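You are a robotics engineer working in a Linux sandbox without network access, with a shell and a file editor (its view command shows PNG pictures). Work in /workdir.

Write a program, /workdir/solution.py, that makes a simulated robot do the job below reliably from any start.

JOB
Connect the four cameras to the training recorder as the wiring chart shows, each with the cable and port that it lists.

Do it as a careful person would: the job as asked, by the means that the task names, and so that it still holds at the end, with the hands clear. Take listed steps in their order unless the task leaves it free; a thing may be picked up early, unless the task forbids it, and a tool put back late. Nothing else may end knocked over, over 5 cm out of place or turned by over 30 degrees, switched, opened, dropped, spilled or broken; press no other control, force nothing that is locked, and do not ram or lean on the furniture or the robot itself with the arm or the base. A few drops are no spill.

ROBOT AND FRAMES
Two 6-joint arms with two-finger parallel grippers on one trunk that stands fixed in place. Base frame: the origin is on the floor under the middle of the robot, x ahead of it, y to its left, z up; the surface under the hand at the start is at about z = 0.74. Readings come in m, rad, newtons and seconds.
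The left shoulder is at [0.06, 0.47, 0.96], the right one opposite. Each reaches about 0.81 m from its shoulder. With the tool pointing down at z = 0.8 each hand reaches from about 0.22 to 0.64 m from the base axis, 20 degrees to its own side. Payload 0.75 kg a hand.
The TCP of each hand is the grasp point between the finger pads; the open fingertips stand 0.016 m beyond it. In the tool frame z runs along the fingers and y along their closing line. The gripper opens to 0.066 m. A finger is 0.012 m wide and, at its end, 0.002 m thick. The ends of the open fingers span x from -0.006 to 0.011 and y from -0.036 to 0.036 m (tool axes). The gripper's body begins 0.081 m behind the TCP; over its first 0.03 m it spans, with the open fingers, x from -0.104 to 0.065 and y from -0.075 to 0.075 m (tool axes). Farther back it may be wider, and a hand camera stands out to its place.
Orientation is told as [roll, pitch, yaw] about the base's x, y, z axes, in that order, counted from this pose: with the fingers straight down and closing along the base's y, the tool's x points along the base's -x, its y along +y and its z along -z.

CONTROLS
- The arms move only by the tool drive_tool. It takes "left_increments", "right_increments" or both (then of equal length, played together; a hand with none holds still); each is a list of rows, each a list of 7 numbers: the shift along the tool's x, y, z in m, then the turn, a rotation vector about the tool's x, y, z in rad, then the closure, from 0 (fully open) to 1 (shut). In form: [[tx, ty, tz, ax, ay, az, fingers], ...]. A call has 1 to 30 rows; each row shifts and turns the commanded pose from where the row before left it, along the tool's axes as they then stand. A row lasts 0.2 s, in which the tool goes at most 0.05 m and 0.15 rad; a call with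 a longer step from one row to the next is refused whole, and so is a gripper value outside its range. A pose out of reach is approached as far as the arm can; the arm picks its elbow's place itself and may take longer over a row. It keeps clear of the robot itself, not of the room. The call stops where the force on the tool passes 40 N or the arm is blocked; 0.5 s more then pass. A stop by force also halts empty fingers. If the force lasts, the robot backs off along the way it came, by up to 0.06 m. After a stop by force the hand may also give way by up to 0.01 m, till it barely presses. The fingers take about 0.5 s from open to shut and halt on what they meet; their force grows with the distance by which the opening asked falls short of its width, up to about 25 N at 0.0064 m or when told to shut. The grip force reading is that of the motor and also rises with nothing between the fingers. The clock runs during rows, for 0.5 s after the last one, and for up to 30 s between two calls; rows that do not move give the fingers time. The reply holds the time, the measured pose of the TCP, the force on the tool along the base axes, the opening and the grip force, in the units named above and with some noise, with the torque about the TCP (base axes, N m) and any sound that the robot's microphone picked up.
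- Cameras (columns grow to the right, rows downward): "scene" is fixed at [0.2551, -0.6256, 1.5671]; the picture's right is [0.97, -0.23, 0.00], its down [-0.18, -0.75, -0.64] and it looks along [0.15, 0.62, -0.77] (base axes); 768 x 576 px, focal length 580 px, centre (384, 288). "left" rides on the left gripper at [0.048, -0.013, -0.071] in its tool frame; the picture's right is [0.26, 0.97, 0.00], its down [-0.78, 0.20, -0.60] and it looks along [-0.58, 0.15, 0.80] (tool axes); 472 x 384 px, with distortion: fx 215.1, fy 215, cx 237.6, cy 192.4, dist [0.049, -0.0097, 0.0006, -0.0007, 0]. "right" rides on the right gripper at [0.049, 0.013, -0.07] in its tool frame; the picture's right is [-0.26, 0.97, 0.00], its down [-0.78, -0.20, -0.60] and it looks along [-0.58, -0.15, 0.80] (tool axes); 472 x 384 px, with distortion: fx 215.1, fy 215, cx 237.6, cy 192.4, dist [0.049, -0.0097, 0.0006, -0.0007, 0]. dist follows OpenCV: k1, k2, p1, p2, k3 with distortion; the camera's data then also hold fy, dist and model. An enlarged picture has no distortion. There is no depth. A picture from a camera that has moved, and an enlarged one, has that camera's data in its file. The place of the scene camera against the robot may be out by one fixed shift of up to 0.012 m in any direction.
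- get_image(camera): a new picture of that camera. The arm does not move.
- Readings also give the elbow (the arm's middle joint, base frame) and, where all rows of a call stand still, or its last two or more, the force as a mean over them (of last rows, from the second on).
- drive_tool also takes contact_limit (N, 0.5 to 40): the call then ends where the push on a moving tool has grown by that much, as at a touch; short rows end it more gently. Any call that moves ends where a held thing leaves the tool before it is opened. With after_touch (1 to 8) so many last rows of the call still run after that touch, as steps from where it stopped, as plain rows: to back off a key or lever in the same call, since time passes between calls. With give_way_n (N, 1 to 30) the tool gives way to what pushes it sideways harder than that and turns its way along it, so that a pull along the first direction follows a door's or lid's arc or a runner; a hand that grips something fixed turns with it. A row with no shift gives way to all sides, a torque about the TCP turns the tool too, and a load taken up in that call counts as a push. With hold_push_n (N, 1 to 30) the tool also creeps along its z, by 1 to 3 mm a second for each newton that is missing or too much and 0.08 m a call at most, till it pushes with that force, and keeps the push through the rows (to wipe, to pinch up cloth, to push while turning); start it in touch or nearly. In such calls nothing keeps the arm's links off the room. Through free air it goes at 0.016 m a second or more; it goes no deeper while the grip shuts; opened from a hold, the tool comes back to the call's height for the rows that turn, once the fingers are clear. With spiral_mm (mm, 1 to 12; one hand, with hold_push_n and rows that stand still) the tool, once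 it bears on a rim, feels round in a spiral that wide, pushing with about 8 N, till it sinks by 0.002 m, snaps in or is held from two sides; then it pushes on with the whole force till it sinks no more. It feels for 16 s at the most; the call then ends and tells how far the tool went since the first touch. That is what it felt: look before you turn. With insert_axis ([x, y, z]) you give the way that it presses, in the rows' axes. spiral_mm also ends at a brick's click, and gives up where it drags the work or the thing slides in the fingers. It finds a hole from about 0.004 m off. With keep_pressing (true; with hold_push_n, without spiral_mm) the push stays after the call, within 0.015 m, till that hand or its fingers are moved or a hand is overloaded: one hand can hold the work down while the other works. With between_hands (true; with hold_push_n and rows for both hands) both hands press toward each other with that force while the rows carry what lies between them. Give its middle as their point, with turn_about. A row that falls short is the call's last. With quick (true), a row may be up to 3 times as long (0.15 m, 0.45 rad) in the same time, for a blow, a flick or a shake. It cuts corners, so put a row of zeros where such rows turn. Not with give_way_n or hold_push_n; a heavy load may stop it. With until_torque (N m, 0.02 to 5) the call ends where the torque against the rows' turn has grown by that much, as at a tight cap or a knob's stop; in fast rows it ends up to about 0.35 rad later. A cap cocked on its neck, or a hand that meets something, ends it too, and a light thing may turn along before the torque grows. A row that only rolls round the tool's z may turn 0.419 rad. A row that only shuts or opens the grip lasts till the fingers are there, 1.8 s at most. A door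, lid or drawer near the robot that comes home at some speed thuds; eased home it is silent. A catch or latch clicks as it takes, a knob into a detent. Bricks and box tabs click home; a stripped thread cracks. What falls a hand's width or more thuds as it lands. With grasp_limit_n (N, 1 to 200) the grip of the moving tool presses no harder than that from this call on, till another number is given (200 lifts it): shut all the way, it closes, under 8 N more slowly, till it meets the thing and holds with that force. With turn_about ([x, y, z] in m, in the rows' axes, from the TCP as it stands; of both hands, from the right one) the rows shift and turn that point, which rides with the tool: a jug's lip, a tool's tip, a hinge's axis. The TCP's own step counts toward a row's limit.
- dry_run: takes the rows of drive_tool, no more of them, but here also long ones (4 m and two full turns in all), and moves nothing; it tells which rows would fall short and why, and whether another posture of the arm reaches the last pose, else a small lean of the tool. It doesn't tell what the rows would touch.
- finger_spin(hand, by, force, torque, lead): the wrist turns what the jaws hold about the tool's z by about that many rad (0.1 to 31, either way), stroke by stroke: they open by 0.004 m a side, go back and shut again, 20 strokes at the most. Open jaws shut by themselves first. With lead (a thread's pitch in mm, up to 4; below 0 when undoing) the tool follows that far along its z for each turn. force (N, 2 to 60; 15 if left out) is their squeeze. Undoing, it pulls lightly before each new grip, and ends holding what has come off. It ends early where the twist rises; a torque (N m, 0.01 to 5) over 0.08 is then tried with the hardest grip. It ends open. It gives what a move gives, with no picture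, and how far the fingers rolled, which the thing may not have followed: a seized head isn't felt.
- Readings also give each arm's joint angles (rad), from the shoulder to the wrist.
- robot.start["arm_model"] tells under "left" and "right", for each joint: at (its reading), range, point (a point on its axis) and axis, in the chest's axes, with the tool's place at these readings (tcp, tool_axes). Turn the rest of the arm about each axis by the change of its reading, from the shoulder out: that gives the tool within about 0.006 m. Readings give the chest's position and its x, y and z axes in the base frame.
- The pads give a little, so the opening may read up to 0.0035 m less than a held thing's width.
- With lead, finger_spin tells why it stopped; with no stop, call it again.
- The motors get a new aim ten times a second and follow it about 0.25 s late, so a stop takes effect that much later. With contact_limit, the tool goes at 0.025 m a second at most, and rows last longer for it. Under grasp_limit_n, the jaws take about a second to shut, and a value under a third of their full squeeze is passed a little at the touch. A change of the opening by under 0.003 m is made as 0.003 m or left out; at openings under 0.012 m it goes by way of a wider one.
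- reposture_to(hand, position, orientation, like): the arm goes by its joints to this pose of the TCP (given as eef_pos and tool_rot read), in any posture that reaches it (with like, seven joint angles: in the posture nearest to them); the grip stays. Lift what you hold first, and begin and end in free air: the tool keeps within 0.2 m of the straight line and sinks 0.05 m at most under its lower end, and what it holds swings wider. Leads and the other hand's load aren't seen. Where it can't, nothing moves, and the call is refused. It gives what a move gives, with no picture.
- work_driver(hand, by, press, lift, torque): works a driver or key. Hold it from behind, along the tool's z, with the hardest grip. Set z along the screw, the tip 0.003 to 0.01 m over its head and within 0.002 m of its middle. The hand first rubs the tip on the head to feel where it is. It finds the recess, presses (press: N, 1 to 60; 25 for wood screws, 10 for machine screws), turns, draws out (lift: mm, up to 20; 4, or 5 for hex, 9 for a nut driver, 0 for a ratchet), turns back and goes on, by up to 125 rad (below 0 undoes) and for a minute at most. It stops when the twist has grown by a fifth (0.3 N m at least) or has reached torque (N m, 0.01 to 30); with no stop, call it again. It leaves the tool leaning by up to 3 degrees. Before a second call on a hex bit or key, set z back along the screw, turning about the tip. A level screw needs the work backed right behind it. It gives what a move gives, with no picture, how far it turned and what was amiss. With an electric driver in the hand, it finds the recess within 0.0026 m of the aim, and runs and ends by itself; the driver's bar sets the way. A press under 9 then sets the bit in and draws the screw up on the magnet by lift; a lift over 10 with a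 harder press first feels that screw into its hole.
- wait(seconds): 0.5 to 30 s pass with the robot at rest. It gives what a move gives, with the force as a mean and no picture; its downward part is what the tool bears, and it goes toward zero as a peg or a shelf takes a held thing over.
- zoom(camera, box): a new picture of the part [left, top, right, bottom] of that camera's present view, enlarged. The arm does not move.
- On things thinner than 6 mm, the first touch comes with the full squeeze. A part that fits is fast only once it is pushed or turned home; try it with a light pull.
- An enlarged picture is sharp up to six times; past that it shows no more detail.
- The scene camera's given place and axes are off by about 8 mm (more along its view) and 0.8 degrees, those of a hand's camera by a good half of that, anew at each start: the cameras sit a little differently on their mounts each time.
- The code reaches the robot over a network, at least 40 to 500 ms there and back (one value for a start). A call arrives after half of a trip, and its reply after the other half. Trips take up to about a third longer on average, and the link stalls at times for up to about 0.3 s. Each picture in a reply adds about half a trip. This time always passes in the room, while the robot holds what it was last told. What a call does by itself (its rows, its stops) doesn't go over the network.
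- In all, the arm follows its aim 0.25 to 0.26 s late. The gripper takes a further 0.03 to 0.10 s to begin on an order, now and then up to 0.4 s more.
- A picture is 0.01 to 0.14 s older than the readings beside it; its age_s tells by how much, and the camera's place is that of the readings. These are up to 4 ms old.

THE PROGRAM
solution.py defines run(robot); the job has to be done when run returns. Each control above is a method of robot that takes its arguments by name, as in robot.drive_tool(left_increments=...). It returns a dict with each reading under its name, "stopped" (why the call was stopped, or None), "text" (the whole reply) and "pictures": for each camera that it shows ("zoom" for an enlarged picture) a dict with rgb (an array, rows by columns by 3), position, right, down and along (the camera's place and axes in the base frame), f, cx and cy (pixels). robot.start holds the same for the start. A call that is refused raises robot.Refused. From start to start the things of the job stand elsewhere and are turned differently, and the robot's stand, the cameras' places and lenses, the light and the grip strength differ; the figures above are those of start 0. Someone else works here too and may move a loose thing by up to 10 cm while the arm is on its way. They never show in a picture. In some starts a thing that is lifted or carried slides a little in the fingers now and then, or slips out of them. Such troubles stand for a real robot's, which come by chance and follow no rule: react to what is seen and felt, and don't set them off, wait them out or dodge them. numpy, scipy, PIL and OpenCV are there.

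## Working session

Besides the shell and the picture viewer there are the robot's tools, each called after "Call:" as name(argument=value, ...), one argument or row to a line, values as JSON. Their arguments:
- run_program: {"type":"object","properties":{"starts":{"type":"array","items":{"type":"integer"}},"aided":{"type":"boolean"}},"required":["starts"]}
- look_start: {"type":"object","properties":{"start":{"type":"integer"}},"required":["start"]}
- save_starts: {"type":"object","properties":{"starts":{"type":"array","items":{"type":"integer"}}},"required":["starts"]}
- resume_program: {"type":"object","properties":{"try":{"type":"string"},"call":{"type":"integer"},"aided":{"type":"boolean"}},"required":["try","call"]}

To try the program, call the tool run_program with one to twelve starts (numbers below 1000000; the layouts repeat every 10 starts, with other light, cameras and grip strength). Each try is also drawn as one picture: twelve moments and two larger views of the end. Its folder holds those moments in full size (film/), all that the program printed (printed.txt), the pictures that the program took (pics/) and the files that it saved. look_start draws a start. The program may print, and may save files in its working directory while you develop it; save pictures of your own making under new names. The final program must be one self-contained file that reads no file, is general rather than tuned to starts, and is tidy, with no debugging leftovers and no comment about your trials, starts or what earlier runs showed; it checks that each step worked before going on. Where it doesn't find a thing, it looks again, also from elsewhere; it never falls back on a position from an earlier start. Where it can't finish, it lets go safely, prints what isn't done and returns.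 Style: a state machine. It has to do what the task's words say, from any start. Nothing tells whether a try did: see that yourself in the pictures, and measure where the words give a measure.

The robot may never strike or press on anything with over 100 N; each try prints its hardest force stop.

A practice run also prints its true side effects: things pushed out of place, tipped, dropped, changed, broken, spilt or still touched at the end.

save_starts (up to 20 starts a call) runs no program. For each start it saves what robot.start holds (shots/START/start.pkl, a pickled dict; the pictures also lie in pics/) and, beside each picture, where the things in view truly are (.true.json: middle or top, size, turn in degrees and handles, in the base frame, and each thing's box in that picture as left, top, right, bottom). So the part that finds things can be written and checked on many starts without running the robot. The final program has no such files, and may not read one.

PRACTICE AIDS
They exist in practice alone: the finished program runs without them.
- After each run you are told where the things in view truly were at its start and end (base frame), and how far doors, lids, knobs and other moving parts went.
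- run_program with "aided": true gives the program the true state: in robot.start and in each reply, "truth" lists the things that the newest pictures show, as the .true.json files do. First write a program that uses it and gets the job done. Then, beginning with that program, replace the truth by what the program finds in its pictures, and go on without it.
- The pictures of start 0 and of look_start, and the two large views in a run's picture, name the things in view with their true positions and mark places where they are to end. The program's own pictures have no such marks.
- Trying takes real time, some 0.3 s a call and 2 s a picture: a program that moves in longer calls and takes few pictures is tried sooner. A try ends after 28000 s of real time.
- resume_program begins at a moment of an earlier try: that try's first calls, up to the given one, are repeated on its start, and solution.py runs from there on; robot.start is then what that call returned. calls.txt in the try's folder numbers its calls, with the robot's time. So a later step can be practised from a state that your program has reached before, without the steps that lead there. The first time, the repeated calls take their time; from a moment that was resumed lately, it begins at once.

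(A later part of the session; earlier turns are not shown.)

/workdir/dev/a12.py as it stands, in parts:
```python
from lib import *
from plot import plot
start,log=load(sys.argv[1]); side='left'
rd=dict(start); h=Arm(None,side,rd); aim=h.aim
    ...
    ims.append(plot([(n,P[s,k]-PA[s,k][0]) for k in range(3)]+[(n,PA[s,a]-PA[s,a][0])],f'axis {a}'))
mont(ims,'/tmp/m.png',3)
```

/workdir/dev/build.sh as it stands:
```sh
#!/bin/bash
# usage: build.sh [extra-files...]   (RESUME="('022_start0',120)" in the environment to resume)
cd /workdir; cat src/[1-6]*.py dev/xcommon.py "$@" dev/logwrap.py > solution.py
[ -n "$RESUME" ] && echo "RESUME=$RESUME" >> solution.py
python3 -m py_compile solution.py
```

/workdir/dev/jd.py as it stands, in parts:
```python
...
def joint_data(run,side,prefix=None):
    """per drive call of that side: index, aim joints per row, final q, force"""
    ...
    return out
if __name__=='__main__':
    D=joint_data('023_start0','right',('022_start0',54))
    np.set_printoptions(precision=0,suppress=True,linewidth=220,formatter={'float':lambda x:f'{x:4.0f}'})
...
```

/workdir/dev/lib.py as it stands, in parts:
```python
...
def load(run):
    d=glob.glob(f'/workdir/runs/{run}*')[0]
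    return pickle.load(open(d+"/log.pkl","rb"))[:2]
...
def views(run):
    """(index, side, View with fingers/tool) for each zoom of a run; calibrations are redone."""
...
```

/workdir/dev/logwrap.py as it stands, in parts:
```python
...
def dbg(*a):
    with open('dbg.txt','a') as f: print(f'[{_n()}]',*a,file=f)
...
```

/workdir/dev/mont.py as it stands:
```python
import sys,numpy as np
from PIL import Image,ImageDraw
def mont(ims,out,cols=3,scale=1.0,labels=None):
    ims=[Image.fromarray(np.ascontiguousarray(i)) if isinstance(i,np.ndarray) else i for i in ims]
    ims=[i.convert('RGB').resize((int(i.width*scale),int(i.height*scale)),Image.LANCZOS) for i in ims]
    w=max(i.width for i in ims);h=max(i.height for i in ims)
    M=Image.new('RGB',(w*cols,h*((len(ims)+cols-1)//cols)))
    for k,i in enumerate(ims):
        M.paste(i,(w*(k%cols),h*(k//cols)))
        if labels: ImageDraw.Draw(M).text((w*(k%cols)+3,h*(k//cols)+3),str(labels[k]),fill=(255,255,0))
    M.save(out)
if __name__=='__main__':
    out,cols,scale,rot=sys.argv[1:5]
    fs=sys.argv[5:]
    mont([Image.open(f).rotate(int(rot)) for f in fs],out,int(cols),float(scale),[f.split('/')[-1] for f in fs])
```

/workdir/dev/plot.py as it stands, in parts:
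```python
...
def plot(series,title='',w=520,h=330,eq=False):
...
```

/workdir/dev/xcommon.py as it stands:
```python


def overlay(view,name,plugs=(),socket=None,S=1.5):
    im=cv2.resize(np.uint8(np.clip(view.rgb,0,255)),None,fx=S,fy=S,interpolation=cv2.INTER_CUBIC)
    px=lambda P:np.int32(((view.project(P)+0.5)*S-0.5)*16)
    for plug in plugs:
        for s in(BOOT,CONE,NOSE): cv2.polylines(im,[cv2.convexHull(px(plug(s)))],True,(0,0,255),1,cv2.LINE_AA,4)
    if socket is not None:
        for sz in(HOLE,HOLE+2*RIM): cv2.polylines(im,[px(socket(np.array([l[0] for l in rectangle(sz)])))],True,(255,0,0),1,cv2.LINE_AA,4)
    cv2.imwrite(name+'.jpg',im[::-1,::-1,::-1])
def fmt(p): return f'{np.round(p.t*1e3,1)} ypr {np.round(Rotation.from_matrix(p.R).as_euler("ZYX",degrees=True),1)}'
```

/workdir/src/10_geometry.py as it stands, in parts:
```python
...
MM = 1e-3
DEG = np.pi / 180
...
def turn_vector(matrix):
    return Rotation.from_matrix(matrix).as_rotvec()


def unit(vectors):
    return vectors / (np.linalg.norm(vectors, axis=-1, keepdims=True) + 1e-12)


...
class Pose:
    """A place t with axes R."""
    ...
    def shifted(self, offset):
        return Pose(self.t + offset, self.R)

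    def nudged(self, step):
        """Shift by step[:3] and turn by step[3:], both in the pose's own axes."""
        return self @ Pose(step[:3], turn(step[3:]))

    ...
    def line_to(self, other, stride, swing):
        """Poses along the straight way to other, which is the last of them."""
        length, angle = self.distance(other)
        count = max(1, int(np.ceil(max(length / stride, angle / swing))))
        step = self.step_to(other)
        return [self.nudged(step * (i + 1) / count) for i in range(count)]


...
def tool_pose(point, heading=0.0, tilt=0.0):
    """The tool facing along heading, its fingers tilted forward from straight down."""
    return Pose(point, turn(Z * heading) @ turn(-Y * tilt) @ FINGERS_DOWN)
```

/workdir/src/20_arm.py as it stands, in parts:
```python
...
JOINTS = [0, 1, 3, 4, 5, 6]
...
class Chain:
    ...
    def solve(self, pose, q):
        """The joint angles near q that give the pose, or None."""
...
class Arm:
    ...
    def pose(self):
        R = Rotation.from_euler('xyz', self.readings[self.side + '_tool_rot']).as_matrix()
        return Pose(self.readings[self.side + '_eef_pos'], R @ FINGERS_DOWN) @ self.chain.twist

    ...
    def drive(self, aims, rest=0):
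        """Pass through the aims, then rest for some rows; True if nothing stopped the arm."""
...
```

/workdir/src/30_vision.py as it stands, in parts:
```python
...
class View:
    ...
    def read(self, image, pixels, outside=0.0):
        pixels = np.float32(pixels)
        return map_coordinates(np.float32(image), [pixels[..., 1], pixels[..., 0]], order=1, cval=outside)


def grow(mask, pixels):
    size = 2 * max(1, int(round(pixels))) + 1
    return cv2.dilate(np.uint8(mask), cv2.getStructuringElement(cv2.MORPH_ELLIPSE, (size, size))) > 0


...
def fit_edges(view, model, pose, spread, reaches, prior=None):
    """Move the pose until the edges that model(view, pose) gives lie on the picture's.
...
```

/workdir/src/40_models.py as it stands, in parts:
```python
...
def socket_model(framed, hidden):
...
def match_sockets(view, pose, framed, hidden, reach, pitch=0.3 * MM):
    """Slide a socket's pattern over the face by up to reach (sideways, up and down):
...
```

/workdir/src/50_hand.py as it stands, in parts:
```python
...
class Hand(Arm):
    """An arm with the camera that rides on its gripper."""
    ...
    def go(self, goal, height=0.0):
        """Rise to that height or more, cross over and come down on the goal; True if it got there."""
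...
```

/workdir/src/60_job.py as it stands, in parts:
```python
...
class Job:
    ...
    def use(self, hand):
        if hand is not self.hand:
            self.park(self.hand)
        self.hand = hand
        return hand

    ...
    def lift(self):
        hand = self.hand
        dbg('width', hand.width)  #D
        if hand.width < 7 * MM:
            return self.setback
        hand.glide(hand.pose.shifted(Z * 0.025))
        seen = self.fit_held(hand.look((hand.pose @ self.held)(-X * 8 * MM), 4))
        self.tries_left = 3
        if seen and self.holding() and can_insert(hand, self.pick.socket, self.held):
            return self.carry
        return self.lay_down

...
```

```bash
cd /workdir && cat > dev/a19.py <<'EOF'
exec(open('/workdir/dev/jd.py').read().split("if __name__")[0])
import matplotlib; matplotlib.use('Agg'); import matplotlib.pyplot as plt
fig,ax=plt.subplots(3,6,figsize=(20,10))
D=joint_data('022_start0','right'); R=[]
dbgl=open('runs/022_start0/dbg.txt').read().split('\n')
import re
state={}; cur=None; marks=[(int(re.match(r'\[(\d+)',l)[1]),l.split()[2]) for l in dbgl if '] -- ' in l]
def st(i): return [m for k,m in marks if k<i][-1]
for p,d in zip(D,D[1:]):
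    if st(d['i']) in('seat','enter','release','let_go','lay_down') or d['stopped']: continue
    A=np.vstack([p['A'][-1:],d['A']]); 
    if np.abs(A[-1]-A[0]).max()<1e-3: continue
    last=np.zeros(6)
    for j in range(6):
        s=np.diff(A[:,j]); s=s[np.abs(s)>1e-4]; last[j]=s[-1] if len(s) else 0
    R.append((d['A'][-1]-d['q'],last,d['q']-p['q'],d['q'],d['J']))
L=np.array([r[0] for r in R])*1e3; S=np.array([r[1] for r in R])*1e3; Q=np.array([r[3] for r in R]); DQ=np.array([r[2] for r in R])*1e3
for j in range(6):
    ax[0,j].scatter(np.arcsinh(S[:,j]/3),L[:,j],c=Q[:,1],s=10); ax[0,j].set_title(f'lead{j} vs asinh(last/3)')
    ax[1,j].scatter(Q[:,1],L[:,j],c=np.sign(S[:,j]),cmap='bwr',s=10); ax[1,j].set_title('vs q1')
    ax[2,j].scatter(L[:,2],L[:,j],c=np.sign(S[:,j]),cmap='bwr',s=10); ax[2,j].set_title('vs lead2')
plt.tight_layout(); plt.savefig('/tmp/m.png',dpi=80)
EOF
python3 dev/a19.py 2>&1 | tail -3; cat dev/plot.py | head -20
```

```text
    import matplotlib; matplotlib.use('Agg'); import matplotlib.pyplot as plt
    ^^^^^^^^^^^^^^^^^
ModuleNotFoundError: No module named 'matplotlib'
import numpy as np,cv2
COL=[(200,0,0),(0,140,0),(0,0,220),(200,0,200),(0,160,200),(100,100,100),(0,0,0)]
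def plot(series,title='',w=520,h=330,eq=False):
    im=np.full((h,w,3),255,np.uint8)
    xs=np.concatenate([np.asarray(s[0],float) for s in series]); ys=np.concatenate([np.asarray(s[1],float) for s in series])
    x0,x1,y0,y1=xs.min(),xs.max()+1e-9,ys.min(),ys.max()+1e-9
    if eq:
        s=max((x1-x0)/(w-60),(y1-y0)/(h-45)); x1=x0+s*(w-60); y1=y0+s*(h-45)
    P=lambda x,y:(int(45+(x-x0)/(x1-x0)*(w-60)),int(h-25-(y-y0)/(y1-y0)*(h-45)))
    for a,b,ver in((x0,x1,1),(y0,y1,0)):
        st=10**np.floor(np.log10((b-a)/4)); st*=next(k for k in(1,2,5,10) if (b-a)/(st*k)<=10)
        for v in np.arange(np.ceil(a/st)*st,b,st):
            p,q=(P(v,y0),P(v,y1)) if ver else (P(x0,v),P(x1,v))
            cv2.line(im,p,q,(225,225,225)); cv2.putText(im,f'{v:.4g}',(p[0]-10,h-8) if ver else (2,p[1]+4),0,.35,(0,0,0))
    for k,s in enumerate(series):
        pts=[P(x,y) for x,y in zip(s[0],s[1])]
        if len(s)<3: cv2.polylines(im,[np.int32(pts)],False,COL[k%7],1,cv2.LINE_AA)
        for p in pts: cv2.circle(im,p,2,COL[k%7],-1)
    cv2.putText(im,title,(50,14),0,.45,(0,0,0)); return im
```

```bash
cd /workdir && python3 - <<'EOF'
s=open('dev/a19.py').read()
s=s.replace("import matplotlib; matplotlib.use('Agg'); import matplotlib.pyplot as plt\nfig,ax=plt.subplots(3,6,figsize=(20,10))\n","from plot import plot\n")
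s=s[:s.index("for j in range(6):\n    ax[0")]+'''ims=[]
def P(x,j,t): return plot([(x[S[:,j]*g>0],L[S[:,j]*g>0,j],0) for g in(1,-1)],t,330,300)
for j in range(6): ims.append(P(np.arcsinh(S[:,j]/3),j,f'lead{j} vs asinh(last/3)'))
for j in range(6): ims.append(P(Q[:,1],j,'vs q1'))
for j in range(6): ims.append(P(L[:,2],j,'vs lead2'))
mont(ims,'/tmp/m.png',6)
'''
open('dev/a19.py','w').write(s)
EOF
python3 dev/a19.py 2>&1 | tail -3
```

```text
(no output)
```

View /tmp/m.png

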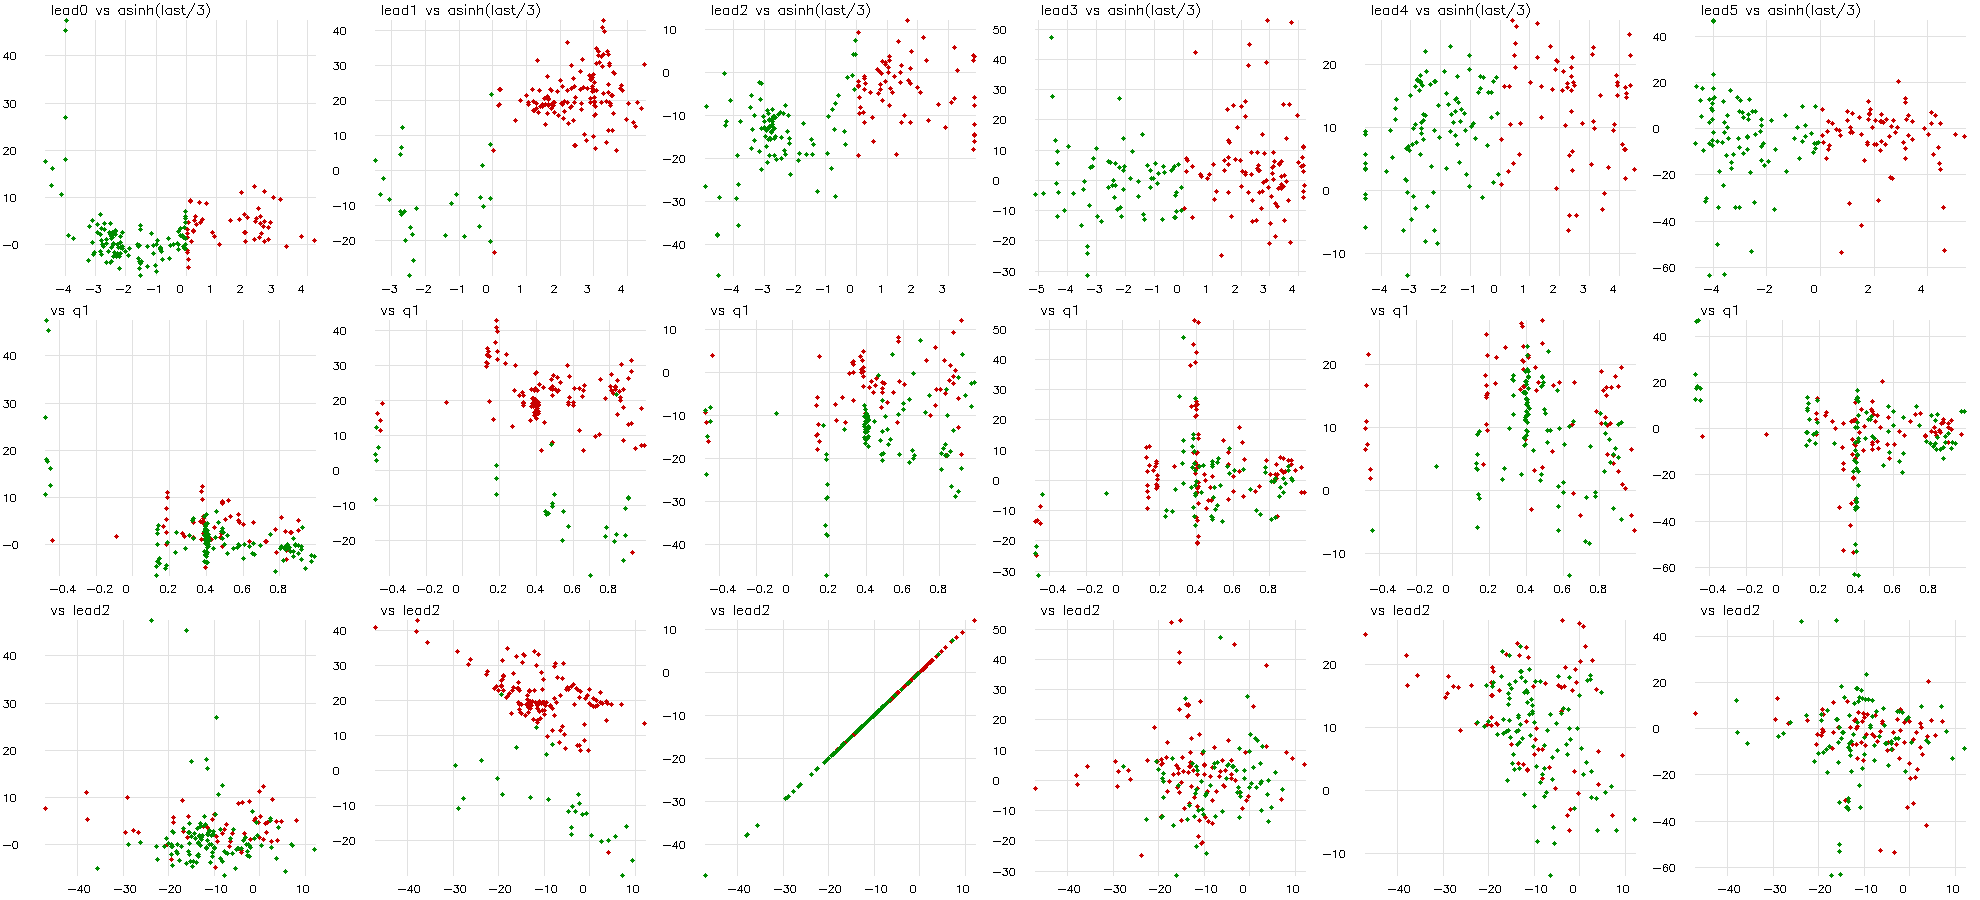

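```bash
cd /workdir && cat > dev/e18.py <<'EOF'

def run(robot):
    rd=dict(robot.start); L,R=Hand(robot,'left',rd),Hand(robot,'right',rd)
    L.go(tool_pose([.27,.4,1.08]))
    np.set_printoptions(formatter={'float':lambda x:f'{x:5.1f}'})
    P=tool_pose([.43,.0,.87],0,25*DEG)
    R.go(P.shifted(-X*.03))
    def rep(tag):
        q=R.joints; a=R.chain.solve(R.aim,q)
        dbg(tag,'aim',(R.aim.t-P.t)*1e3,'err',(R.pose.t-R.aim.t)*1e3,turn_vector(R.pose.R@R.aim.R.T)*1e3,'lead',(a-q)*1e3,'dq',(q-rep.q)*1e3,'F',np.array(rd['right_ft_force'])); rep.q=q
    rep.q=R.joints
    R.drive(R.aim.line_to(P,.005,.1)); rep('P')
    for k in range(2): R.drive([],2); rep('rest')
    for k in range(16): R.drive([R.aim.shifted(X*.0003)]); rep('A')
    for k in range(8): R.drive([R.aim.shifted(X*.001)]); rep('B')
    for n in (1,1,4,4,12):
        R.drive([P.shifted(-X*.04+Z*.02)],1); rep('back')
        R.drive(R.aim.line_to(P,.045/n,.1)); rep(f'C{n}')
    for k in range(12): R.drive([R.aim.shifted(-Z*.0003)]); rep('D')
    for k in range(12): R.drive([R.aim.nudged(np.array([0,0,0,0,0,.002]))]); rep('E')
EOF
dev/build.sh dev/e18.py
```

```text
(no output)
```

Call:
run_program(
  starts=[0],
)

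```text
start 0: the program ran to its end; ended at 66 s after 63 calls; force stops 0; side effects: none; picture: runs/024_start0/film.png
truly, at the start (base frame, m): red network cable middle [0.344, 0.314, 0.743]; red plug middle [0.255, 0.158, 0.745], turned 163.0 degrees; red plug middle [0.3, 0.13, 0.745], turned 163.0 degrees; green network cable middle [0.372, -0.231, 0.743]; green plug middle [0.349, -0.048, 0.745], turned -2.0 degrees; green plug middle [0.397, -0.049, 0.745], turned -2.0 degrees; orange network cable middle [0.412, 0.3, 0.745]; orange plug middle [0.391, 0.109, 0.745], turned 179.0 degrees; orange plug middle [0.431, 0.128, 0.745], turned 174.0 degrees; purple network cable middle [0.288, -0.235, 0.743]; purple plug middle [0.254, -0.055, 0.745], turned 4.0 degrees; purple plug middle [0.302, -0.051, 0.745], turned 4.0 degrees
truly, at the end (base frame, m): red network cable middle [0.344, 0.314, 0.743]; red plug middle [0.255, 0.158, 0.745], turned 163.0 degrees; red plug middle [0.3, 0.13, 0.745], turned 163.0 degrees; green network cable middle [0.372, -0.231, 0.743]; green plug middle [0.349, -0.048, 0.745], turned -2.0 degrees; green plug middle [0.397, -0.049, 0.745], turned -2.0 degrees; orange network cable middle [0.412, 0.3, 0.745]; orange plug middle [0.391, 0.109, 0.745], turned 179.0 degrees; orange plug middle [0.431, 0.128, 0.745], turned 174.0 degrees; purple network cable middle [0.288, -0.235, 0.743]; purple plug middle [0.254, -0.055, 0.745], turned 4.0 degrees; purple plug middle [0.302, -0.051, 0.745], turned 4.0 degrees
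```

```bash
cd /workdir; cat $(ls -d runs/* | tail -1)/dbg.txt | sed 's/^\[[0-9]*\] //'
```

```text
P aim [ -0.0   0.0   0.0] err [ -1.6   0.7   1.8] [ -1.8  -1.6   4.1] lead [ -3.5   3.7  -1.3   1.8  -2.8   1.4] dq [-45.3  58.7 -122.4  13.0  32.5 -70.1] F [-11.3 -18.2  -0.8]
rest aim [ -0.0   0.0   0.0] err [ -1.4   0.7   1.9] [ -1.8  -1.6   4.1] lead [ -3.2   3.4  -0.3   1.6  -3.3   2.0] dq [ -0.3   0.3  -1.0   0.2   0.5  -0.6] F [ -7.6 -13.7   0.9]
rest aim [ -0.0   0.0   0.0] err [ -1.3   0.8   1.9] [ -1.8  -1.6   4.1] lead [ -3.2   2.7   0.8   1.5  -3.7   2.3] dq [ -0.1   0.6  -1.1   0.1   0.5  -0.3] F [ -8.3 -12.1  -0.3]
A aim [  0.3   0.0   0.1] err [ -1.5   0.8   1.8] [ -1.8  -1.6   4.1] lead [ -3.5   3.2  -0.2   1.7  -3.4   1.7] dq [ -0.2   0.2  -0.4   0.1   0.1  -0.2] F [ -7.6 -11.1   0.5]
A aim [  0.6   0.0   0.1] err [ -1.7   0.8   1.8] [ -1.8  -1.6   4.1] lead [ -3.8   3.7  -1.1   1.8  -3.0   1.1] dq [ -0.2   0.2  -0.4   0.1   0.1  -0.2] F [ -6.6 -11.6  -0.3]
A aim [  0.9   0.0   0.1] err [ -1.7   0.7   2.2] [ -1.8  -1.6   4.1] lead [ -3.8   4.5  -1.4   1.7  -3.5   1.5] dq [ -0.6  -0.1  -1.1   0.3   0.9  -1.1] F [-10.5 -18.0  -0.2]
A aim [  1.3   0.0   0.2] err [ -1.6   0.5   2.1] [ -1.8  -1.6   4.1] lead [ -3.3   4.8  -2.1   1.7  -3.0   1.7] dq [ -1.0   0.4  -0.7   0.2  -0.1  -1.1] F [ -4.1  -4.1   1.3]
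A aim [  1.6   0.0   0.2] err [ -1.9   0.3   1.8] [ -2.7   0.4   3.7] lead [ -3.2   4.5  -2.1   0.2  -4.3   2.3] dq [ -0.6   1.0  -1.4   1.8   1.9  -1.4] F [-10.6 -16.7  -0.4]
A aim [  1.9   0.0   0.2] err [ -2.1   0.4   1.9] [ -1.8  -1.6   4.1] lead [ -4.0   6.1  -5.5   2.2  -1.3   0.1] dq [  0.3  -0.9   2.0  -1.8  -2.6   1.4] F [-10.4 -15.5  -0.5]
A aim [  2.2   0.0   0.3] err [ -2.2   0.4   1.9] [ -1.8  -1.6   4.1] lead [ -4.2   6.4  -5.9   2.3  -1.3  -0.1] dq [ -0.3   0.4  -1.0   0.2   0.5  -0.6] F [ -9.1 -15.0  -0.9]
A aim [  2.5   0.0   0.3] err [ -2.0   0.3   1.6] [ -2.7   0.4   5.7] lead [ -3.3   5.2  -4.3   0.1  -2.3   3.6] dq [ -1.4   1.9  -3.1   2.4   1.5  -4.6] F [-11.1 -16.7  -1.1]
A aim [  2.8   0.0   0.3] err [ -2.1   0.3   1.7] [ -1.8   0.4   6.1] lead [ -3.2   6.3  -6.1  -0.2  -0.7   3.5] dq [ -0.5  -0.4   0.4   0.5  -1.1  -0.7] F [ -9.9 -16.0  -1.1]
A aim [  3.1   0.0   0.4] err [ -2.2   0.3   1.5] [ -2.7   0.4   5.7] lead [ -3.6   5.7  -5.4   0.3  -1.8   3.0] dq [ -0.1   1.3  -2.2  -0.3   1.6  -0.3] F [-10.3 -17.1  -1.0]
A aim [  3.4   0.0   0.4] err [ -1.2  -0.3   2.0] [ -1.8  -1.6   6.1] lead [ -1.9   7.6  -8.0   1.7   1.2   3.7] dq [ -2.2  -1.2   1.2  -1.1  -2.5  -1.5] F [-11.4 -17.7  -1.6]
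A aim [  3.8   0.0   0.4] err [ -1.5  -0.2   1.7] [ -1.8   0.4   4.1] lead [ -1.9   6.1  -5.7  -0.1  -1.1   2.9] dq [ -0.5   2.2  -3.8   2.0   2.8  -0.0] F [-10.3 -16.0   0.1]
A aim [  4.1   0.0   0.5] err [ -1.7  -0.3   1.7] [ -2.7   0.4   5.7] lead [ -2.2   6.9  -7.0   0.1  -0.9   4.2] dq [ -0.2  -0.1  -0.1   0.0   0.3  -2.1] F [-11.3 -17.4  -1.0]
A aim [  4.4   0.0   0.5] err [ -1.7   0.5   1.8] [ -1.8  -1.6   4.1] lead [ -3.5   4.8  -3.4   2.0  -1.9   1.0] dq [  0.8   2.9  -5.2  -1.7   1.5   2.4] F [-11.2 -18.2   0.0]
A aim [  4.7   0.0   0.6] err [ -1.9   0.6   1.6] [ -3.6   0.4   5.3] lead [ -3.6   3.2  -0.3   0.3  -5.2   4.0] dq [ -0.4   2.3  -4.5   2.0   3.8  -3.8] F [ -9.1 -15.5  -1.7]
A aim [  5.0   0.0   0.6] err [ -2.0   0.7   1.6] [ -1.8   0.4   4.1] lead [ -3.6   3.9  -1.8  -0.1  -3.4   2.0] dq [ -0.4  -0.0   0.0   0.6  -1.2   1.2] F [ -8.5 -14.0  -1.0]
B aim [  6.0   0.0   0.6] err [ -1.9   0.4   2.1] [ -1.8  -1.6   4.1] lead [ -3.7   6.0  -4.6   2.1  -1.9   0.8] dq [ -1.4   0.2  -1.6  -1.5  -0.1  -1.1] F [-11.3 -18.6  -1.2]
B aim [  7.0   0.0   0.6] err [ -1.6   0.5   1.6] [ -1.8  -1.6   4.1] lead [ -3.3   4.3  -3.3   2.0  -1.5   1.0] dq [ -1.9   4.0  -5.9   0.7   1.0  -2.7] F [-11.1 -18.1  -0.9]
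B aim [  8.0   0.0   0.6] err [ -2.4   0.6   1.7] [ -1.8  -1.6   4.1] lead [ -4.6   5.9  -6.0   2.5  -0.9  -0.8] dq [ -0.2   0.8  -1.8   0.2   0.9  -0.7] F [-11.0 -17.6  -0.4]
B aim [  9.0   0.0   0.7] err [ -2.8   0.4   1.3] [ -1.8   0.4   4.1] lead [ -4.4   6.7  -8.0   0.7  -0.6  -0.3] dq [ -1.7   1.7  -2.7   2.5   1.1  -2.9] F [-10.4 -18.7  -1.2]
B aim [  9.9   0.0   0.7] err [ -2.5   0.4   1.7] [ -1.8   0.4   4.1] lead [ -4.1   6.6  -6.5   0.4  -1.7   0.6] dq [ -1.8   2.5  -6.1   1.0   2.6  -3.4] F [-12.2 -17.8  -1.3]
B aim [ 10.9   0.0   0.7] err [ -2.2   1.0   0.6] [ -3.6   0.4   3.3] lead [ -4.6   0.7   0.8   1.1  -5.0   0.4] dq [ -1.0   8.2 -11.9  -0.1   4.7  -2.2] F [-11.7 -17.5  -1.0]
B aim [ 11.9   0.0   0.7] err [ -2.4   1.1   1.0] [ -1.8   0.4   4.1] lead [ -4.6   2.8  -1.8   0.3  -2.7   0.6] dq [ -1.5   0.4  -2.1   1.5  -0.8  -2.6] F [-11.9 -17.0  -0.3]
B aim [ 12.9   0.0   0.7] err [ -2.6   1.1   1.3] [ -1.8   0.4   4.1] lead [ -4.8   3.5  -2.3   0.3  -3.1   0.4] dq [ -1.2   1.7  -4.2   0.7   1.9  -2.3] F [-11.8 -18.6  -1.1]
back aim [-40.0   0.0  20.0] err [ -0.4  -0.7 -16.4] [-30.1  17.2   0.3] lead [  0.4 -38.2  18.3  -4.2 -13.1   7.7] dq [ 79.0 -91.6 162.2 -19.3  -2.3  97.2] F [  9.6  18.1  -1.7]
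C1 aim [ -0.0   0.0   0.0] err [ -3.3  -2.6   3.2] [-10.0   2.3   0.3] lead [ -3.7  13.4 -13.7   2.2 -10.3   0.1] dq [-60.4  51.6 -91.1   8.3  -9.9 -64.5] F [-10.2 -16.0   0.7]
back aim [-40.0   0.0  20.0] err [  0.1  -0.2 -15.1] [-24.6  14.2   2.7] lead [  1.0 -34.3  15.0  -3.5  -6.7   8.0] dq [ 59.9 -55.4  94.5  -9.0   3.5  64.3] F [ 10.5  17.5  -2.5]
C1 aim [ -0.0   0.0   0.0] err [ -3.1  -3.0   2.3] [ -6.3   3.4  -1.0] lead [ -2.2  15.2 -19.8   0.5  -3.6  -2.1] dq [-61.4  53.6 -88.3  10.7 -10.2 -62.0] F [-10.1 -16.2   0.4]
back aim [-40.0   0.0  20.0] err [  0.1  -0.5 -16.8] [-21.0  15.2   1.4] lead [  2.0 -33.6   8.0  -4.6   1.7   4.4] dq [ 60.3 -54.4  95.3  -9.6   1.8  65.6] F [  9.6  17.1  -3.0]
C4 aim [ -0.0   0.0   0.0] err [ -3.4  -1.6   1.5] [ -2.7   3.4  -1.3] lead [ -3.4  12.1 -16.8  -0.6  -1.1  -4.5] dq [-59.1  57.4 -98.3  10.8  -4.3 -63.2] F [-10.0 -16.6  -0.7]
back aim [-40.0   0.0  20.0] err [ -1.4  -2.2 -17.9] [-23.7  17.3  -1.8] lead [  1.0 -29.4  -3.0  -3.9   3.3  -1.2] dq [ 60.2 -61.6 109.4 -11.5   2.7  68.8] F [ 10.3  18.8  -2.2]
C4 aim [ -0.0   0.0   0.0] err [ -3.3  -2.0   0.3] [ -3.6   3.4  -1.7] lead [ -3.0  11.3 -19.4   0.4   1.2  -5.9] dq [-60.5  62.4 -106.8  10.5  -5.1 -67.4] F [ -9.9 -15.4   0.9]
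back aim [-40.0   0.0  20.0] err [ -0.8  -1.1 -16.5] [-21.0  15.3  -0.6] lead [  0.9 -30.1   2.6  -3.8   2.2   0.5] dq [ 60.6 -61.7 101.2 -10.5   6.1  65.7] F [  9.3  17.3  -3.0]
C12 aim [ -0.0   0.0   0.0] err [ -2.1   0.5   1.7] [  0.9   1.4   2.4] lead [ -3.0   5.8  -4.8  -1.8  -1.0   0.3] dq [-60.6  67.2 -115.8  12.7  -3.9 -71.8] F [-11.1 -17.0  -1.1]
D aim [  0.0   0.0  -0.3] err [ -1.9   0.5   1.8] [  0.9   1.4   0.4] lead [ -2.9   4.9  -2.7  -1.7  -2.8  -1.1] dq [ -0.2   1.3  -1.8  -0.3   1.1   1.6] F [ -9.8 -16.6   0.2]
D aim [  0.1   0.0  -0.6] err [ -1.8   0.6   2.2] [  0.9   1.4   0.4] lead [ -2.7   4.6  -0.7  -2.1  -4.2  -0.2] dq [ -0.2   0.7  -1.7   0.2   0.8  -0.6] F [ -9.3 -15.1  -0.4]
D aim [  0.1   0.0  -0.9] err [ -1.3   0.1   2.4] [  1.8   0.4  -1.2] lead [ -1.8   6.1  -3.1  -1.1  -2.5  -1.9] dq [ -1.0  -1.1   2.7  -1.1  -2.4   1.9] F [ -2.1  -3.5   2.0]
D aim [  0.1   0.0  -1.2] err [ -1.2  -0.0   2.6] [  1.8   1.4  -1.2] lead [ -1.3   6.3  -2.4  -2.4  -3.6  -0.6] dq [ -0.5   0.3  -0.5   1.2   0.4  -1.0] F [ -5.7  -9.8   1.2]
D aim [  0.2   0.0  -1.6] err [ -1.3   0.1   2.9] [  1.8  -0.6  -1.2] lead [ -2.0   6.9  -3.3  -0.2  -2.7  -2.3] dq [  0.7  -0.2   1.2  -2.4  -1.5   2.0] F [ -5.4  -8.8   1.9]
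D aim [  0.2   0.0  -1.9] err [ -1.2   0.1   3.2] [  1.8  -0.6  -1.2] lead [ -1.9   7.1  -2.6  -0.3  -3.5  -1.8] dq [ -0.2   0.2  -0.4   0.1   0.1  -0.2] F [ -6.7  -9.7   2.3]
D aim [  0.2   0.0  -2.2] err [ -1.2   0.3   3.1] [  0.9   1.4  -1.6] lead [ -1.8   5.0   1.6  -2.4  -7.1  -0.1] dq [ -0.2   2.6  -4.1   1.9   3.0  -1.5] F [ -5.5  -7.9   1.8]
D aim [  0.3   0.0  -2.5] err [ -1.3   0.3   3.3] [  0.9   1.4  -1.6] lead [ -1.8   5.3   1.8  -2.5  -7.6   0.1] dq [  0.0   0.1   0.1  -0.0  -0.2   0.1] F [ -4.6  -7.3   2.5]
D aim [  0.3   0.0  -2.8] err [ -1.2   0.4   3.5] [  0.9   1.4  -1.6] lead [ -1.8   5.0   3.0  -2.7  -8.5   0.5] dq [ -0.1   0.7  -1.0   0.1   0.2  -0.2] F [ -4.5  -7.0   1.6]
D aim [  0.4   0.0  -3.1] err [ -1.2   0.4   3.7] [  0.9   1.4  -1.6] lead [ -1.7   5.1   3.6  -2.8  -9.0   0.9] dq [ -0.2   0.3  -0.3   0.0  -0.1  -0.1] F [ -4.4  -7.1   1.8]
D aim [  0.4   0.0  -3.4] err [ -1.2   0.4   3.9] [  0.9   1.4  -1.6] lead [ -1.8   5.4   3.7  -2.9  -9.4   1.1] dq [  0.0   0.1   0.1  -0.0  -0.2   0.1] F [ -4.4  -6.4   1.6]
D aim [  0.4   0.0  -3.8] err [ -1.0   0.5   3.8] [  0.9   1.4  -1.6] lead [ -1.6   4.5   4.8  -3.0  -9.6   1.3] dq [ -0.2   1.4  -0.9  -0.1  -0.5   0.0] F [ -4.4  -6.5   2.1]
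E aim [  0.4   0.0  -3.8] err [ -1.0   0.5   3.7] [  0.1   1.4   0.2] lead [ -1.6   4.4   4.7  -2.9  -9.3   3.2] dq [  0.0   0.1   0.1  -0.0  -0.2   0.1] F [ -4.5  -7.1   2.7]
E aim [  0.4   0.0  -3.8] err [ -0.9   0.5   3.6] [ -0.8   1.4   2.0] lead [ -1.5   4.0   5.0  -2.9  -9.2   5.3] dq [ -0.2   0.3  -0.3   0.0  -0.1  -0.1] F [ -4.0  -6.2   2.4]
E aim [  0.4   0.0  -3.8] err [ -0.9   0.5   3.5] [ -1.6   1.4   3.8] lead [ -1.5   3.9   4.9  -2.9  -9.0   7.2] dq [  0.0   0.1   0.1  -0.0  -0.2   0.1] F [ -3.8  -6.1   2.5]
E aim [  0.4   0.0  -3.8] err [ -0.8   0.5   2.5] [ -0.6   1.4  -0.5] lead [ -1.5   1.9   5.3  -2.1  -8.4   2.0] dq [  0.0   2.0  -0.4  -0.7  -0.6   7.3] F [ -9.0 -16.7  -0.3]
E aim [  0.4   0.0  -3.8] err [ -0.7   0.6   2.6] [ -1.5   1.4   1.3] lead [ -1.4   1.4   6.5  -2.3  -9.1   4.4] dq [ -0.1   0.5  -1.3   0.2   0.7  -0.4] F [ -8.5 -15.1   1.0]
E aim [  0.4   0.0  -3.8] err [ -0.7   0.6   2.6] [ -2.3   1.4   3.1] lead [ -1.4   1.4   6.6  -2.3  -9.1   6.4] dq [ -0.0   0.0  -0.0  -0.0   0.0  -0.0] F [ -7.7 -13.6   0.2]
E aim [  0.4   0.0  -3.8] err [ -0.6   0.7   2.6] [ -3.2   1.4   4.9] lead [ -1.4   0.8   7.7  -2.4  -9.6   8.7] dq [ -0.1   0.6  -1.1   0.1   0.5  -0.3] F [ -7.7 -12.1  -0.1]
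E aim [  0.4   0.0  -3.8] err [ -0.4   0.7   2.7] [ -0.4   0.3   0.4] lead [ -1.2   1.2   6.9  -1.6  -8.2   3.0] dq [ -0.1  -0.5   0.8  -0.8  -1.4   7.6] F [  0.3  -1.4   1.9]
E aim [  0.4   0.0  -3.8] err [ -0.5   0.5   2.5] [ -1.2   0.3   2.2] lead [ -1.2   2.0   4.8  -1.3  -7.0   4.5] dq [ -0.0  -0.8   2.1  -0.3  -1.3   0.6] F [ -6.9 -13.9   0.4]
E aim [  0.4   0.0  -3.8] err [ -0.5   0.6   2.5] [ -2.1   0.3   4.0] lead [ -1.3   1.6   5.5  -1.4  -7.3   6.5] dq [  0.1   0.4  -0.7   0.0   0.3  -0.1] F [ -5.5  -9.5   1.5]
E aim [  0.4   0.0  -3.8] err [ -0.5   0.6   2.4] [ -2.9   0.3   5.9] lead [ -1.3   1.5   5.3  -1.3  -7.1   8.4] dq [  0.0   0.1   0.1  -0.0  -0.2   0.1] F [ -4.9  -9.2   1.4]
E aim [  0.4   0.0  -3.8] err [ -0.3   0.6   2.4] [ -1.1   0.3  -1.1] lead [ -1.2   0.1   7.9  -1.0  -9.2   1.7] dq [ -0.1   1.4  -2.6  -0.3   2.2   8.7] F [  3.1   3.4   3.5]
```

```bash
cd /workdir && cat > dev/e19.py <<'EOF'

def run(robot):
    rd=dict(robot.start); L,R=Hand(robot,'left',rd),Hand(robot,'right',rd)
    L.go(tool_pose([.27,.4,1.08]))
    np.set_printoptions(formatter={'float':lambda x:f'{x:5.1f}'})
    P=tool_pose([.43,.0,.87],0,25*DEG)
    R.go(P.shifted(-X*.03))
    def rep(tag):
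        q=np.array(rd['right_joint angles'])[JOINTS]; a=R.chain.solve(R.aim,q)
        dbg(tag,'aim',(R.aim.t-P.t)*1e3,'err',(R.pose.t-R.aim.t)*1e3,'lead',(a-q)*1e3,'fine',(R.joints-q)*1e3); rep.q=q
    rep.q=R.joints
    W=lambda p,a=.02:[p.nudged(np.array([0,0,0,0,0,a])),p]
    R.drive(R.aim.line_to(P,.005,.1)+W(P)); rep('P')
    for k in range(2): R.drive([],2); rep('rest')
    for k in range(10): R.drive(W(P.shifted(X*.0003*(k+1)))); rep('A')
    for k in range(5): R.drive(W(P.shifted(X*.001*(k+4)))); rep('B')
    for n in (1,1,4,4,12):
        B=P.shifted(-X*.04+Z*.02); R.drive([B]+W(B)); rep('back')
        R.drive(R.aim.line_to(P,.045/n,.1)+W(P)); rep(f'C{n}')
    for k in range(12): R.drive(W(P.shifted(-Z*.0006*(k+1)))); rep('D')
EOF
dev/build.sh dev/e19.py
```

```text
(no output)
```

Call:
run_program(
  starts=[0],
)

```text
start 0: the program ran to its end; ended at 56 s after 42 calls; force stops 0; side effects: none; picture: runs/025_start0/film.png
truly, at the start (base frame, m): red network cable middle [0.344, 0.314, 0.743]; red plug middle [0.255, 0.158, 0.745], turned 163.0 degrees; red plug middle [0.3, 0.13, 0.745], turned 163.0 degrees; green network cable middle [0.372, -0.231, 0.743]; green plug middle [0.349, -0.048, 0.745], turned -2.0 degrees; green plug middle [0.397, -0.049, 0.745], turned -2.0 degrees; orange network cable middle [0.412, 0.3, 0.745]; orange plug middle [0.391, 0.109, 0.745], turned 179.0 degrees; orange plug middle [0.431, 0.128, 0.745], turned 174.0 degrees; purple network cable middle [0.288, -0.235, 0.743]; purple plug middle [0.254, -0.055, 0.745], turned 4.0 degrees; purple plug middle [0.302, -0.051, 0.745], turned 4.0 degrees
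truly, at the end (base frame, m): red network cable middle [0.344, 0.314, 0.743]; red plug middle [0.255, 0.158, 0.745], turned 163.0 degrees; red plug middle [0.3, 0.13, 0.745], turned 163.0 degrees; green network cable middle [0.372, -0.231, 0.743]; green plug middle [0.349, -0.048, 0.745], turned -2.0 degrees; green plug middle [0.397, -0.049, 0.745], turned -2.0 degrees; orange network cable middle [0.412, 0.3, 0.745]; orange plug middle [0.391, 0.109, 0.745], turned 179.0 degrees; orange plug middle [0.431, 0.128, 0.745], turned 174.0 degrees; purple network cable middle [0.288, -0.235, 0.743]; purple plug middle [0.254, -0.055, 0.745], turned 4.0 degrees; purple plug middle [0.302, -0.051, 0.745], turned 4.0 degrees
```

```bash
cd /workdir; cat $(ls -d runs/* | tail -1)/dbg.txt | sed 's/^\[[0-9]*\] //'
```

```text
P aim [ -0.0   0.0   0.0] err [ -2.1   0.5   1.9] lead [ -3.3   6.4  -3.9   1.1  -3.5 -10.3] fine [  0.3   1.5  -1.3   1.2   0.2  -3.3]
rest aim [ -0.0   0.0   0.0] err [ -1.9   0.6   1.9] lead [ -3.3   4.4  -2.9   1.1  -3.5 -10.3] fine [  0.4  -1.2   1.6  -0.6  -2.6  -0.2]
rest aim [ -0.0   0.0   0.0] err [ -1.8   0.6   1.9] lead [ -3.3   4.4  -2.9   1.1  -3.5 -10.3] fine [  0.3  -0.9   1.2  -0.6  -2.5  -0.4]
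A aim [  0.3   0.0   0.1] err [ -1.4   0.8   1.4] lead [ -1.8   1.1   2.6  -3.7  -7.0  -2.1] fine [  0.1   0.1  -1.4   0.4  -0.4  -2.1]
A aim [  0.6   0.0  -0.0] err [ -1.4   1.1   1.5] lead [ -2.2   1.8   1.6  -3.5  -4.9  -0.6] fine [  0.1  -0.2  -0.2  -0.9  -1.8   0.8]
A aim [  0.9   0.0  -0.0] err [ -1.7   0.9   1.5] lead [ -2.7   2.5   2.2  -3.3  -4.4  -3.4] fine [  0.1  -0.3   2.0  -1.3  -1.2   0.8]
A aim [  1.2   0.0   0.0] err [ -1.4   1.0   1.9] lead [ -3.2   2.2   4.8  -3.1  -5.9  -6.2] fine [ -0.9  -0.6   3.2  -0.4  -2.4  -0.5]
A aim [  1.6   0.0  -0.0] err [ -2.0   0.2   1.3] lead [ -2.8   3.1   1.3  -2.9  -6.6   2.0] fine [ -0.3  -0.3   2.2   0.0  -0.9   0.3]
A aim [  1.8   0.0  -0.0] err [ -2.1   0.1   1.3] lead [ -3.1   3.6   2.3  -2.7  -8.3  -1.6] fine [ -0.4   0.0   3.5  -0.2  -2.0   0.8]
A aim [  2.1   0.0   0.0] err [ -2.0  -0.0   1.5] lead [ -3.6   4.3   0.9  -2.5  -7.8  -1.4] fine [ -1.1   0.4   2.2   0.1  -1.4   0.6]
A aim [  2.4   0.0   0.0] err [ -1.5   0.6   2.0] lead [ -4.1   1.0   6.5  -2.3  -9.3  -0.2] fine [ -1.2  -0.7   2.5  -1.2  -0.8   1.7]
A aim [  2.7   0.0  -0.1] err [ -1.5   1.3   2.3] lead [ -2.5   1.7   5.5  -2.1  -7.2  -0.7] fine [  0.4   0.2   0.2   0.5  -0.4   0.2]
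A aim [  3.0   0.0  -0.0] err [ -1.7   1.1   1.8] lead [ -3.0   0.3   5.1  -1.9  -8.7  -4.5] fine [  0.3  -1.0   0.9  -0.2  -1.8   0.3]
B aim [  4.0   0.0  -0.0] err [ -2.0   0.6   1.3] lead [ -2.5   1.7   0.6  -1.2  -5.4  -6.0] fine [  1.0  -0.5  -0.1  -0.7   0.8  -0.4]
B aim [  5.0   0.0   0.0] err [ -1.6   0.3   1.7] lead [ -2.0   4.0  -1.8  -0.5  -4.0  -2.4] fine [  0.7   0.2  -0.6  -0.6   0.3   1.0]
B aim [  6.0   0.0  -0.1] err [ -1.7   0.3   2.5] lead [ -2.6   2.5   2.7   0.1  -7.8  -3.8] fine [  0.8  -0.5  -0.2  -0.5   2.0   0.1]
B aim [  7.0   0.0  -0.0] err [ -1.2  -0.0   2.0] lead [ -2.1   2.8   3.2   0.8  -6.4   2.8] fine [ -0.2  -1.2   3.7   0.9  -1.1  -0.4]
B aim [  8.0   0.0   0.0] err [ -1.8  -0.0   1.7] lead [ -1.7   4.4  -1.8  -2.4  -4.7  -7.0] fine [  0.8  -0.8   1.9  -1.7  -0.9   0.9]
back aim [-40.0   0.0  20.0] err [ -0.4  -2.0 -17.7] lead [  2.2 -35.7   9.2  -1.6  -5.4  -6.2] fine [  1.1  -1.1   2.4  -0.5  -0.5   0.8]
C1 aim [ -0.0   0.0   0.0] err [ -1.8   1.0   1.9] lead [ -5.3  -0.6  10.1   1.1 -14.5  -4.3] fine [ -0.9   0.2   1.9   0.2  -2.0   0.2]
back aim [-40.0   0.0  20.0] err [ -0.2  -0.4 -17.1] lead [  2.2 -39.7  17.2  -3.6  -8.4  -2.2] fine [  1.9  -0.8   0.4  -1.0   0.8   1.9]
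C1 aim [ -0.0   0.0   0.0] err [ -2.7  -1.4   1.2] lead [ -3.3   9.4 -14.9  -0.9  -0.5  -4.3] fine [ -1.1  -0.8  -0.7   0.5  -0.1  -1.3]
back aim [-40.0   0.0  20.0] err [ -0.4  -1.0 -17.1] lead [  0.2 -37.7  14.2  -1.6  -8.4  -7.2] fine [  0.4  -1.6   3.1  -1.7  -2.2   2.3]
C4 aim [ -0.0   0.0   0.0] err [ -2.6  -0.8   1.3] lead [ -3.3   6.4  -5.9  -2.9  -7.5  -6.3] fine [ -0.3   0.1   0.6  -1.9  -1.4   0.7]
back aim [-40.0   0.0  20.0] err [  0.6  -1.0 -18.4] lead [  2.2 -39.7  14.2  -3.6  -5.4  -4.2] fine [ -0.0  -0.4   1.0  -1.3  -1.3   0.7]
C4 aim [ -0.0   0.0   0.0] err [ -2.5   0.3   1.0] lead [ -5.3   4.4  -3.9   3.1  -5.5  -3.3] fine [ -0.6   1.5  -2.0   1.1   0.8  -1.2]
back aim [-40.0   0.0  20.0] err [ -0.2  -1.4 -17.2] lead [  0.2 -37.7  14.2  -1.6  -8.4  -6.2] fine [ -0.7  -1.2   2.2   0.1  -0.4  -0.5]
C12 aim [ -0.0   0.0   0.0] err [ -1.2   0.3   1.4] lead [ -1.3  -0.6   8.1  -3.9 -10.5   3.7] fine [  0.0   0.9  -1.1   1.0   2.8   0.2]
D aim [ -0.0   0.0  -0.7] err [ -0.7   0.9   2.2] lead [ -1.3   0.1   9.1  -4.2  -9.0  -3.5] fine [ -0.6  -0.4   1.6   1.1  -1.3   0.2]
D aim [  0.0   0.0  -1.2] err [ -0.7   0.7   2.5] lead [ -1.3   0.8   9.7  -4.5 -10.2   2.0] fine [ -0.9   0.1   1.1   1.8  -0.1   0.1]
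D aim [ -0.1   0.0  -1.8] err [ -0.3   1.3   1.3] lead [ -1.3   1.3   5.7  -4.8  -2.6  -1.2] fine [ -0.6   1.4   0.6  -1.0  -0.7  -1.3]
D aim [  0.0   0.0  -2.4] err [ -0.8   0.1   1.6] lead [ -0.4   0.1   6.2  -4.0  -8.9   1.3] fine [ -0.1  -2.7   5.0   0.4  -4.3  -0.9]
D aim [ -0.0   0.0  -3.0] err [ -0.5   0.8   2.1] lead [ -0.3   0.6   5.3  -4.4  -5.3   0.1] fine [  0.5  -0.4  -0.3  -1.3   0.4   0.7]
D aim [  0.0   0.0  -3.6] err [ -0.4   1.4   1.4] lead [ -0.4   1.5   1.8  -4.6   0.4  -2.4] fine [  0.5   0.5  -1.2  -1.5   0.1   0.2]
D aim [ -0.0   0.0  -4.2] err [ -0.3   0.6   1.8] lead [ -0.3   2.0   2.8  -2.9  -2.9   0.4] fine [  0.0  -0.5   1.2  -0.6  -1.5   0.9]
D aim [  0.0   0.0  -4.8] err [ -0.2   0.4   2.3] lead [ -0.4   2.9   3.4  -1.2  -4.3   0.9] fine [ -0.4  -1.2   2.9   1.4  -2.9  -0.0]
D aim [ -0.0   0.0  -5.4] err [  0.1   0.3   2.8] lead [ -0.3   3.4   4.3  -1.5  -5.6  -2.4] fine [ -0.1  -0.4   2.5  -1.3  -2.7   0.2]
D aim [  0.1   0.0  -6.0] err [ -0.5   0.6   2.3] lead [ -0.4   2.3   3.9  -1.7  -4.9   0.1] fine [  0.4  -0.5   1.0   0.3  -0.9   0.7]
D aim [ -0.0   0.0  -6.6] err [ -0.4  -0.1   2.4] lead [ -0.3   0.8   4.8  -2.1 -10.3   0.9] fine [ -0.2  -1.4  -0.0   1.0  -1.3   0.8]
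D aim [  0.0   0.0  -7.1] err [ -0.4   0.4   2.4] lead [ -0.4   1.5   5.4  -2.3  -5.4  -3.6] fine [  0.2  -2.2   3.9  -0.2  -2.1  -1.3]
```

```bash
cd /workdir && cat > dev/a20.py <<'EOF'
exec(open('/workdir/dev/lib.py').read())
import re
V,H=views('022_start0'); V={i:(s,f) for i,s,f in V}
start,log=load('022_start0'); print([k for k in log[672][3]]); print({k:v for k,v in log[672][3].items() if 'sound' in k or 'hear' in k})
L=open('runs/022_start0/dbg.txt').read().split('\n')
for l in L:
    m=re.match(r'\[(\d+)\] socket .*?\[(.*?)\] ypr \[(.*?)\]',l)
    if not m: continue
    i=int(m[1]); t=np.array(m[2].split(),float)*MM; ypr=np.array(m[3].split(),float)
    if abs(t[1])>.12 : continue
    side,f=V[i]; v=f(); p=Pose(t,Rotation.from_euler('ZYX',ypr,degrees=True).as_matrix())
    # logged views lack the chart's twist: re-find
    hid=v.fingers|grow(v.coloured&(v.saturation>.3),3)
    pl=match_sockets(v,p,True,hid,[14*MM]*2)
    if not pl: continue
    both=fit_edges(v,socket_model(True,hid),pl[0][1],[.02]*3+[.06]*3,(6,4,3,2,2))
    out=[]
    for k in (0,1):
        g=fit_edges(v,lambda a,b:[socket_model(True,hid)(a,b)[k]],both.pose,[.02]*3+[1e-4]*3,(3,2,2)); out+=[np.linalg.norm(g.pose.t-v.camera.t)*1e3,g.count]
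    print(i,side,round(np.linalg.norm(both.pose.t-v.camera.t)*1e3,1),np.array(out),'ray',unit(both.pose.t-v.camera.t).round(2).tolist())
EOF
python3 dev/a20.py
```

```text
['stopped', 'time_s', 'left_eef_pos', 'left_tool_rot', 'left_ft_force', 'left_mean force', 'left_moment', 'left_width', 'left_grip_force', 'left_joint angles', 'left_elbow', 'right_eef_pos', 'right_tool_rot', 'right_ft_force', 'right_mean force', 'right_moment', 'right_width', 'right_grip_force', 'right_joint angles', 'right_elbow', "right joints allow a turn about the tool's z of", 'chest position', 'chest axes', 'heard', 'stops so far', 'pictures']
{'heard': 'snap'}
73 right 140.3 [140.8  57.  140.3  91. ] ray [0.88, -0.16, -0.44]
75 right 129.1 [128.7  62.  129.   84. ] ray [0.86, -0.16, -0.48]
77 right 123.3 [123.4  63.  123.   56. ] ray [0.85, -0.16, -0.51]
193 right 138.9 [139.1  57.  138.9  92. ] ray [0.89, -0.17, -0.43]
195 right 129.5 [129.6  61.  130.6  54. ] ray [0.87, -0.16, -0.46]
197 right 121.4 [121.4  66.  122.9  58. ] ray [0.86, -0.16, -0.48]
326 right 142.9 [143.1  56.  142.8  90. ] ray [0.9, -0.13, -0.42]
328 right 130.9 [130.9  61.  130.9  87. ] ray [0.88, -0.12, -0.45]
721 right 133.8 [134.5  59.  133.8  95. ] ray [0.83, -0.19, -0.53]
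723 right 119.9 [120.  65. 120. 102.] ray [0.8, -0.19, -0.57]
725 right 115.1 [115.3  66.  115.1  86. ] ray [0.77, -0.18, -0.61]
```

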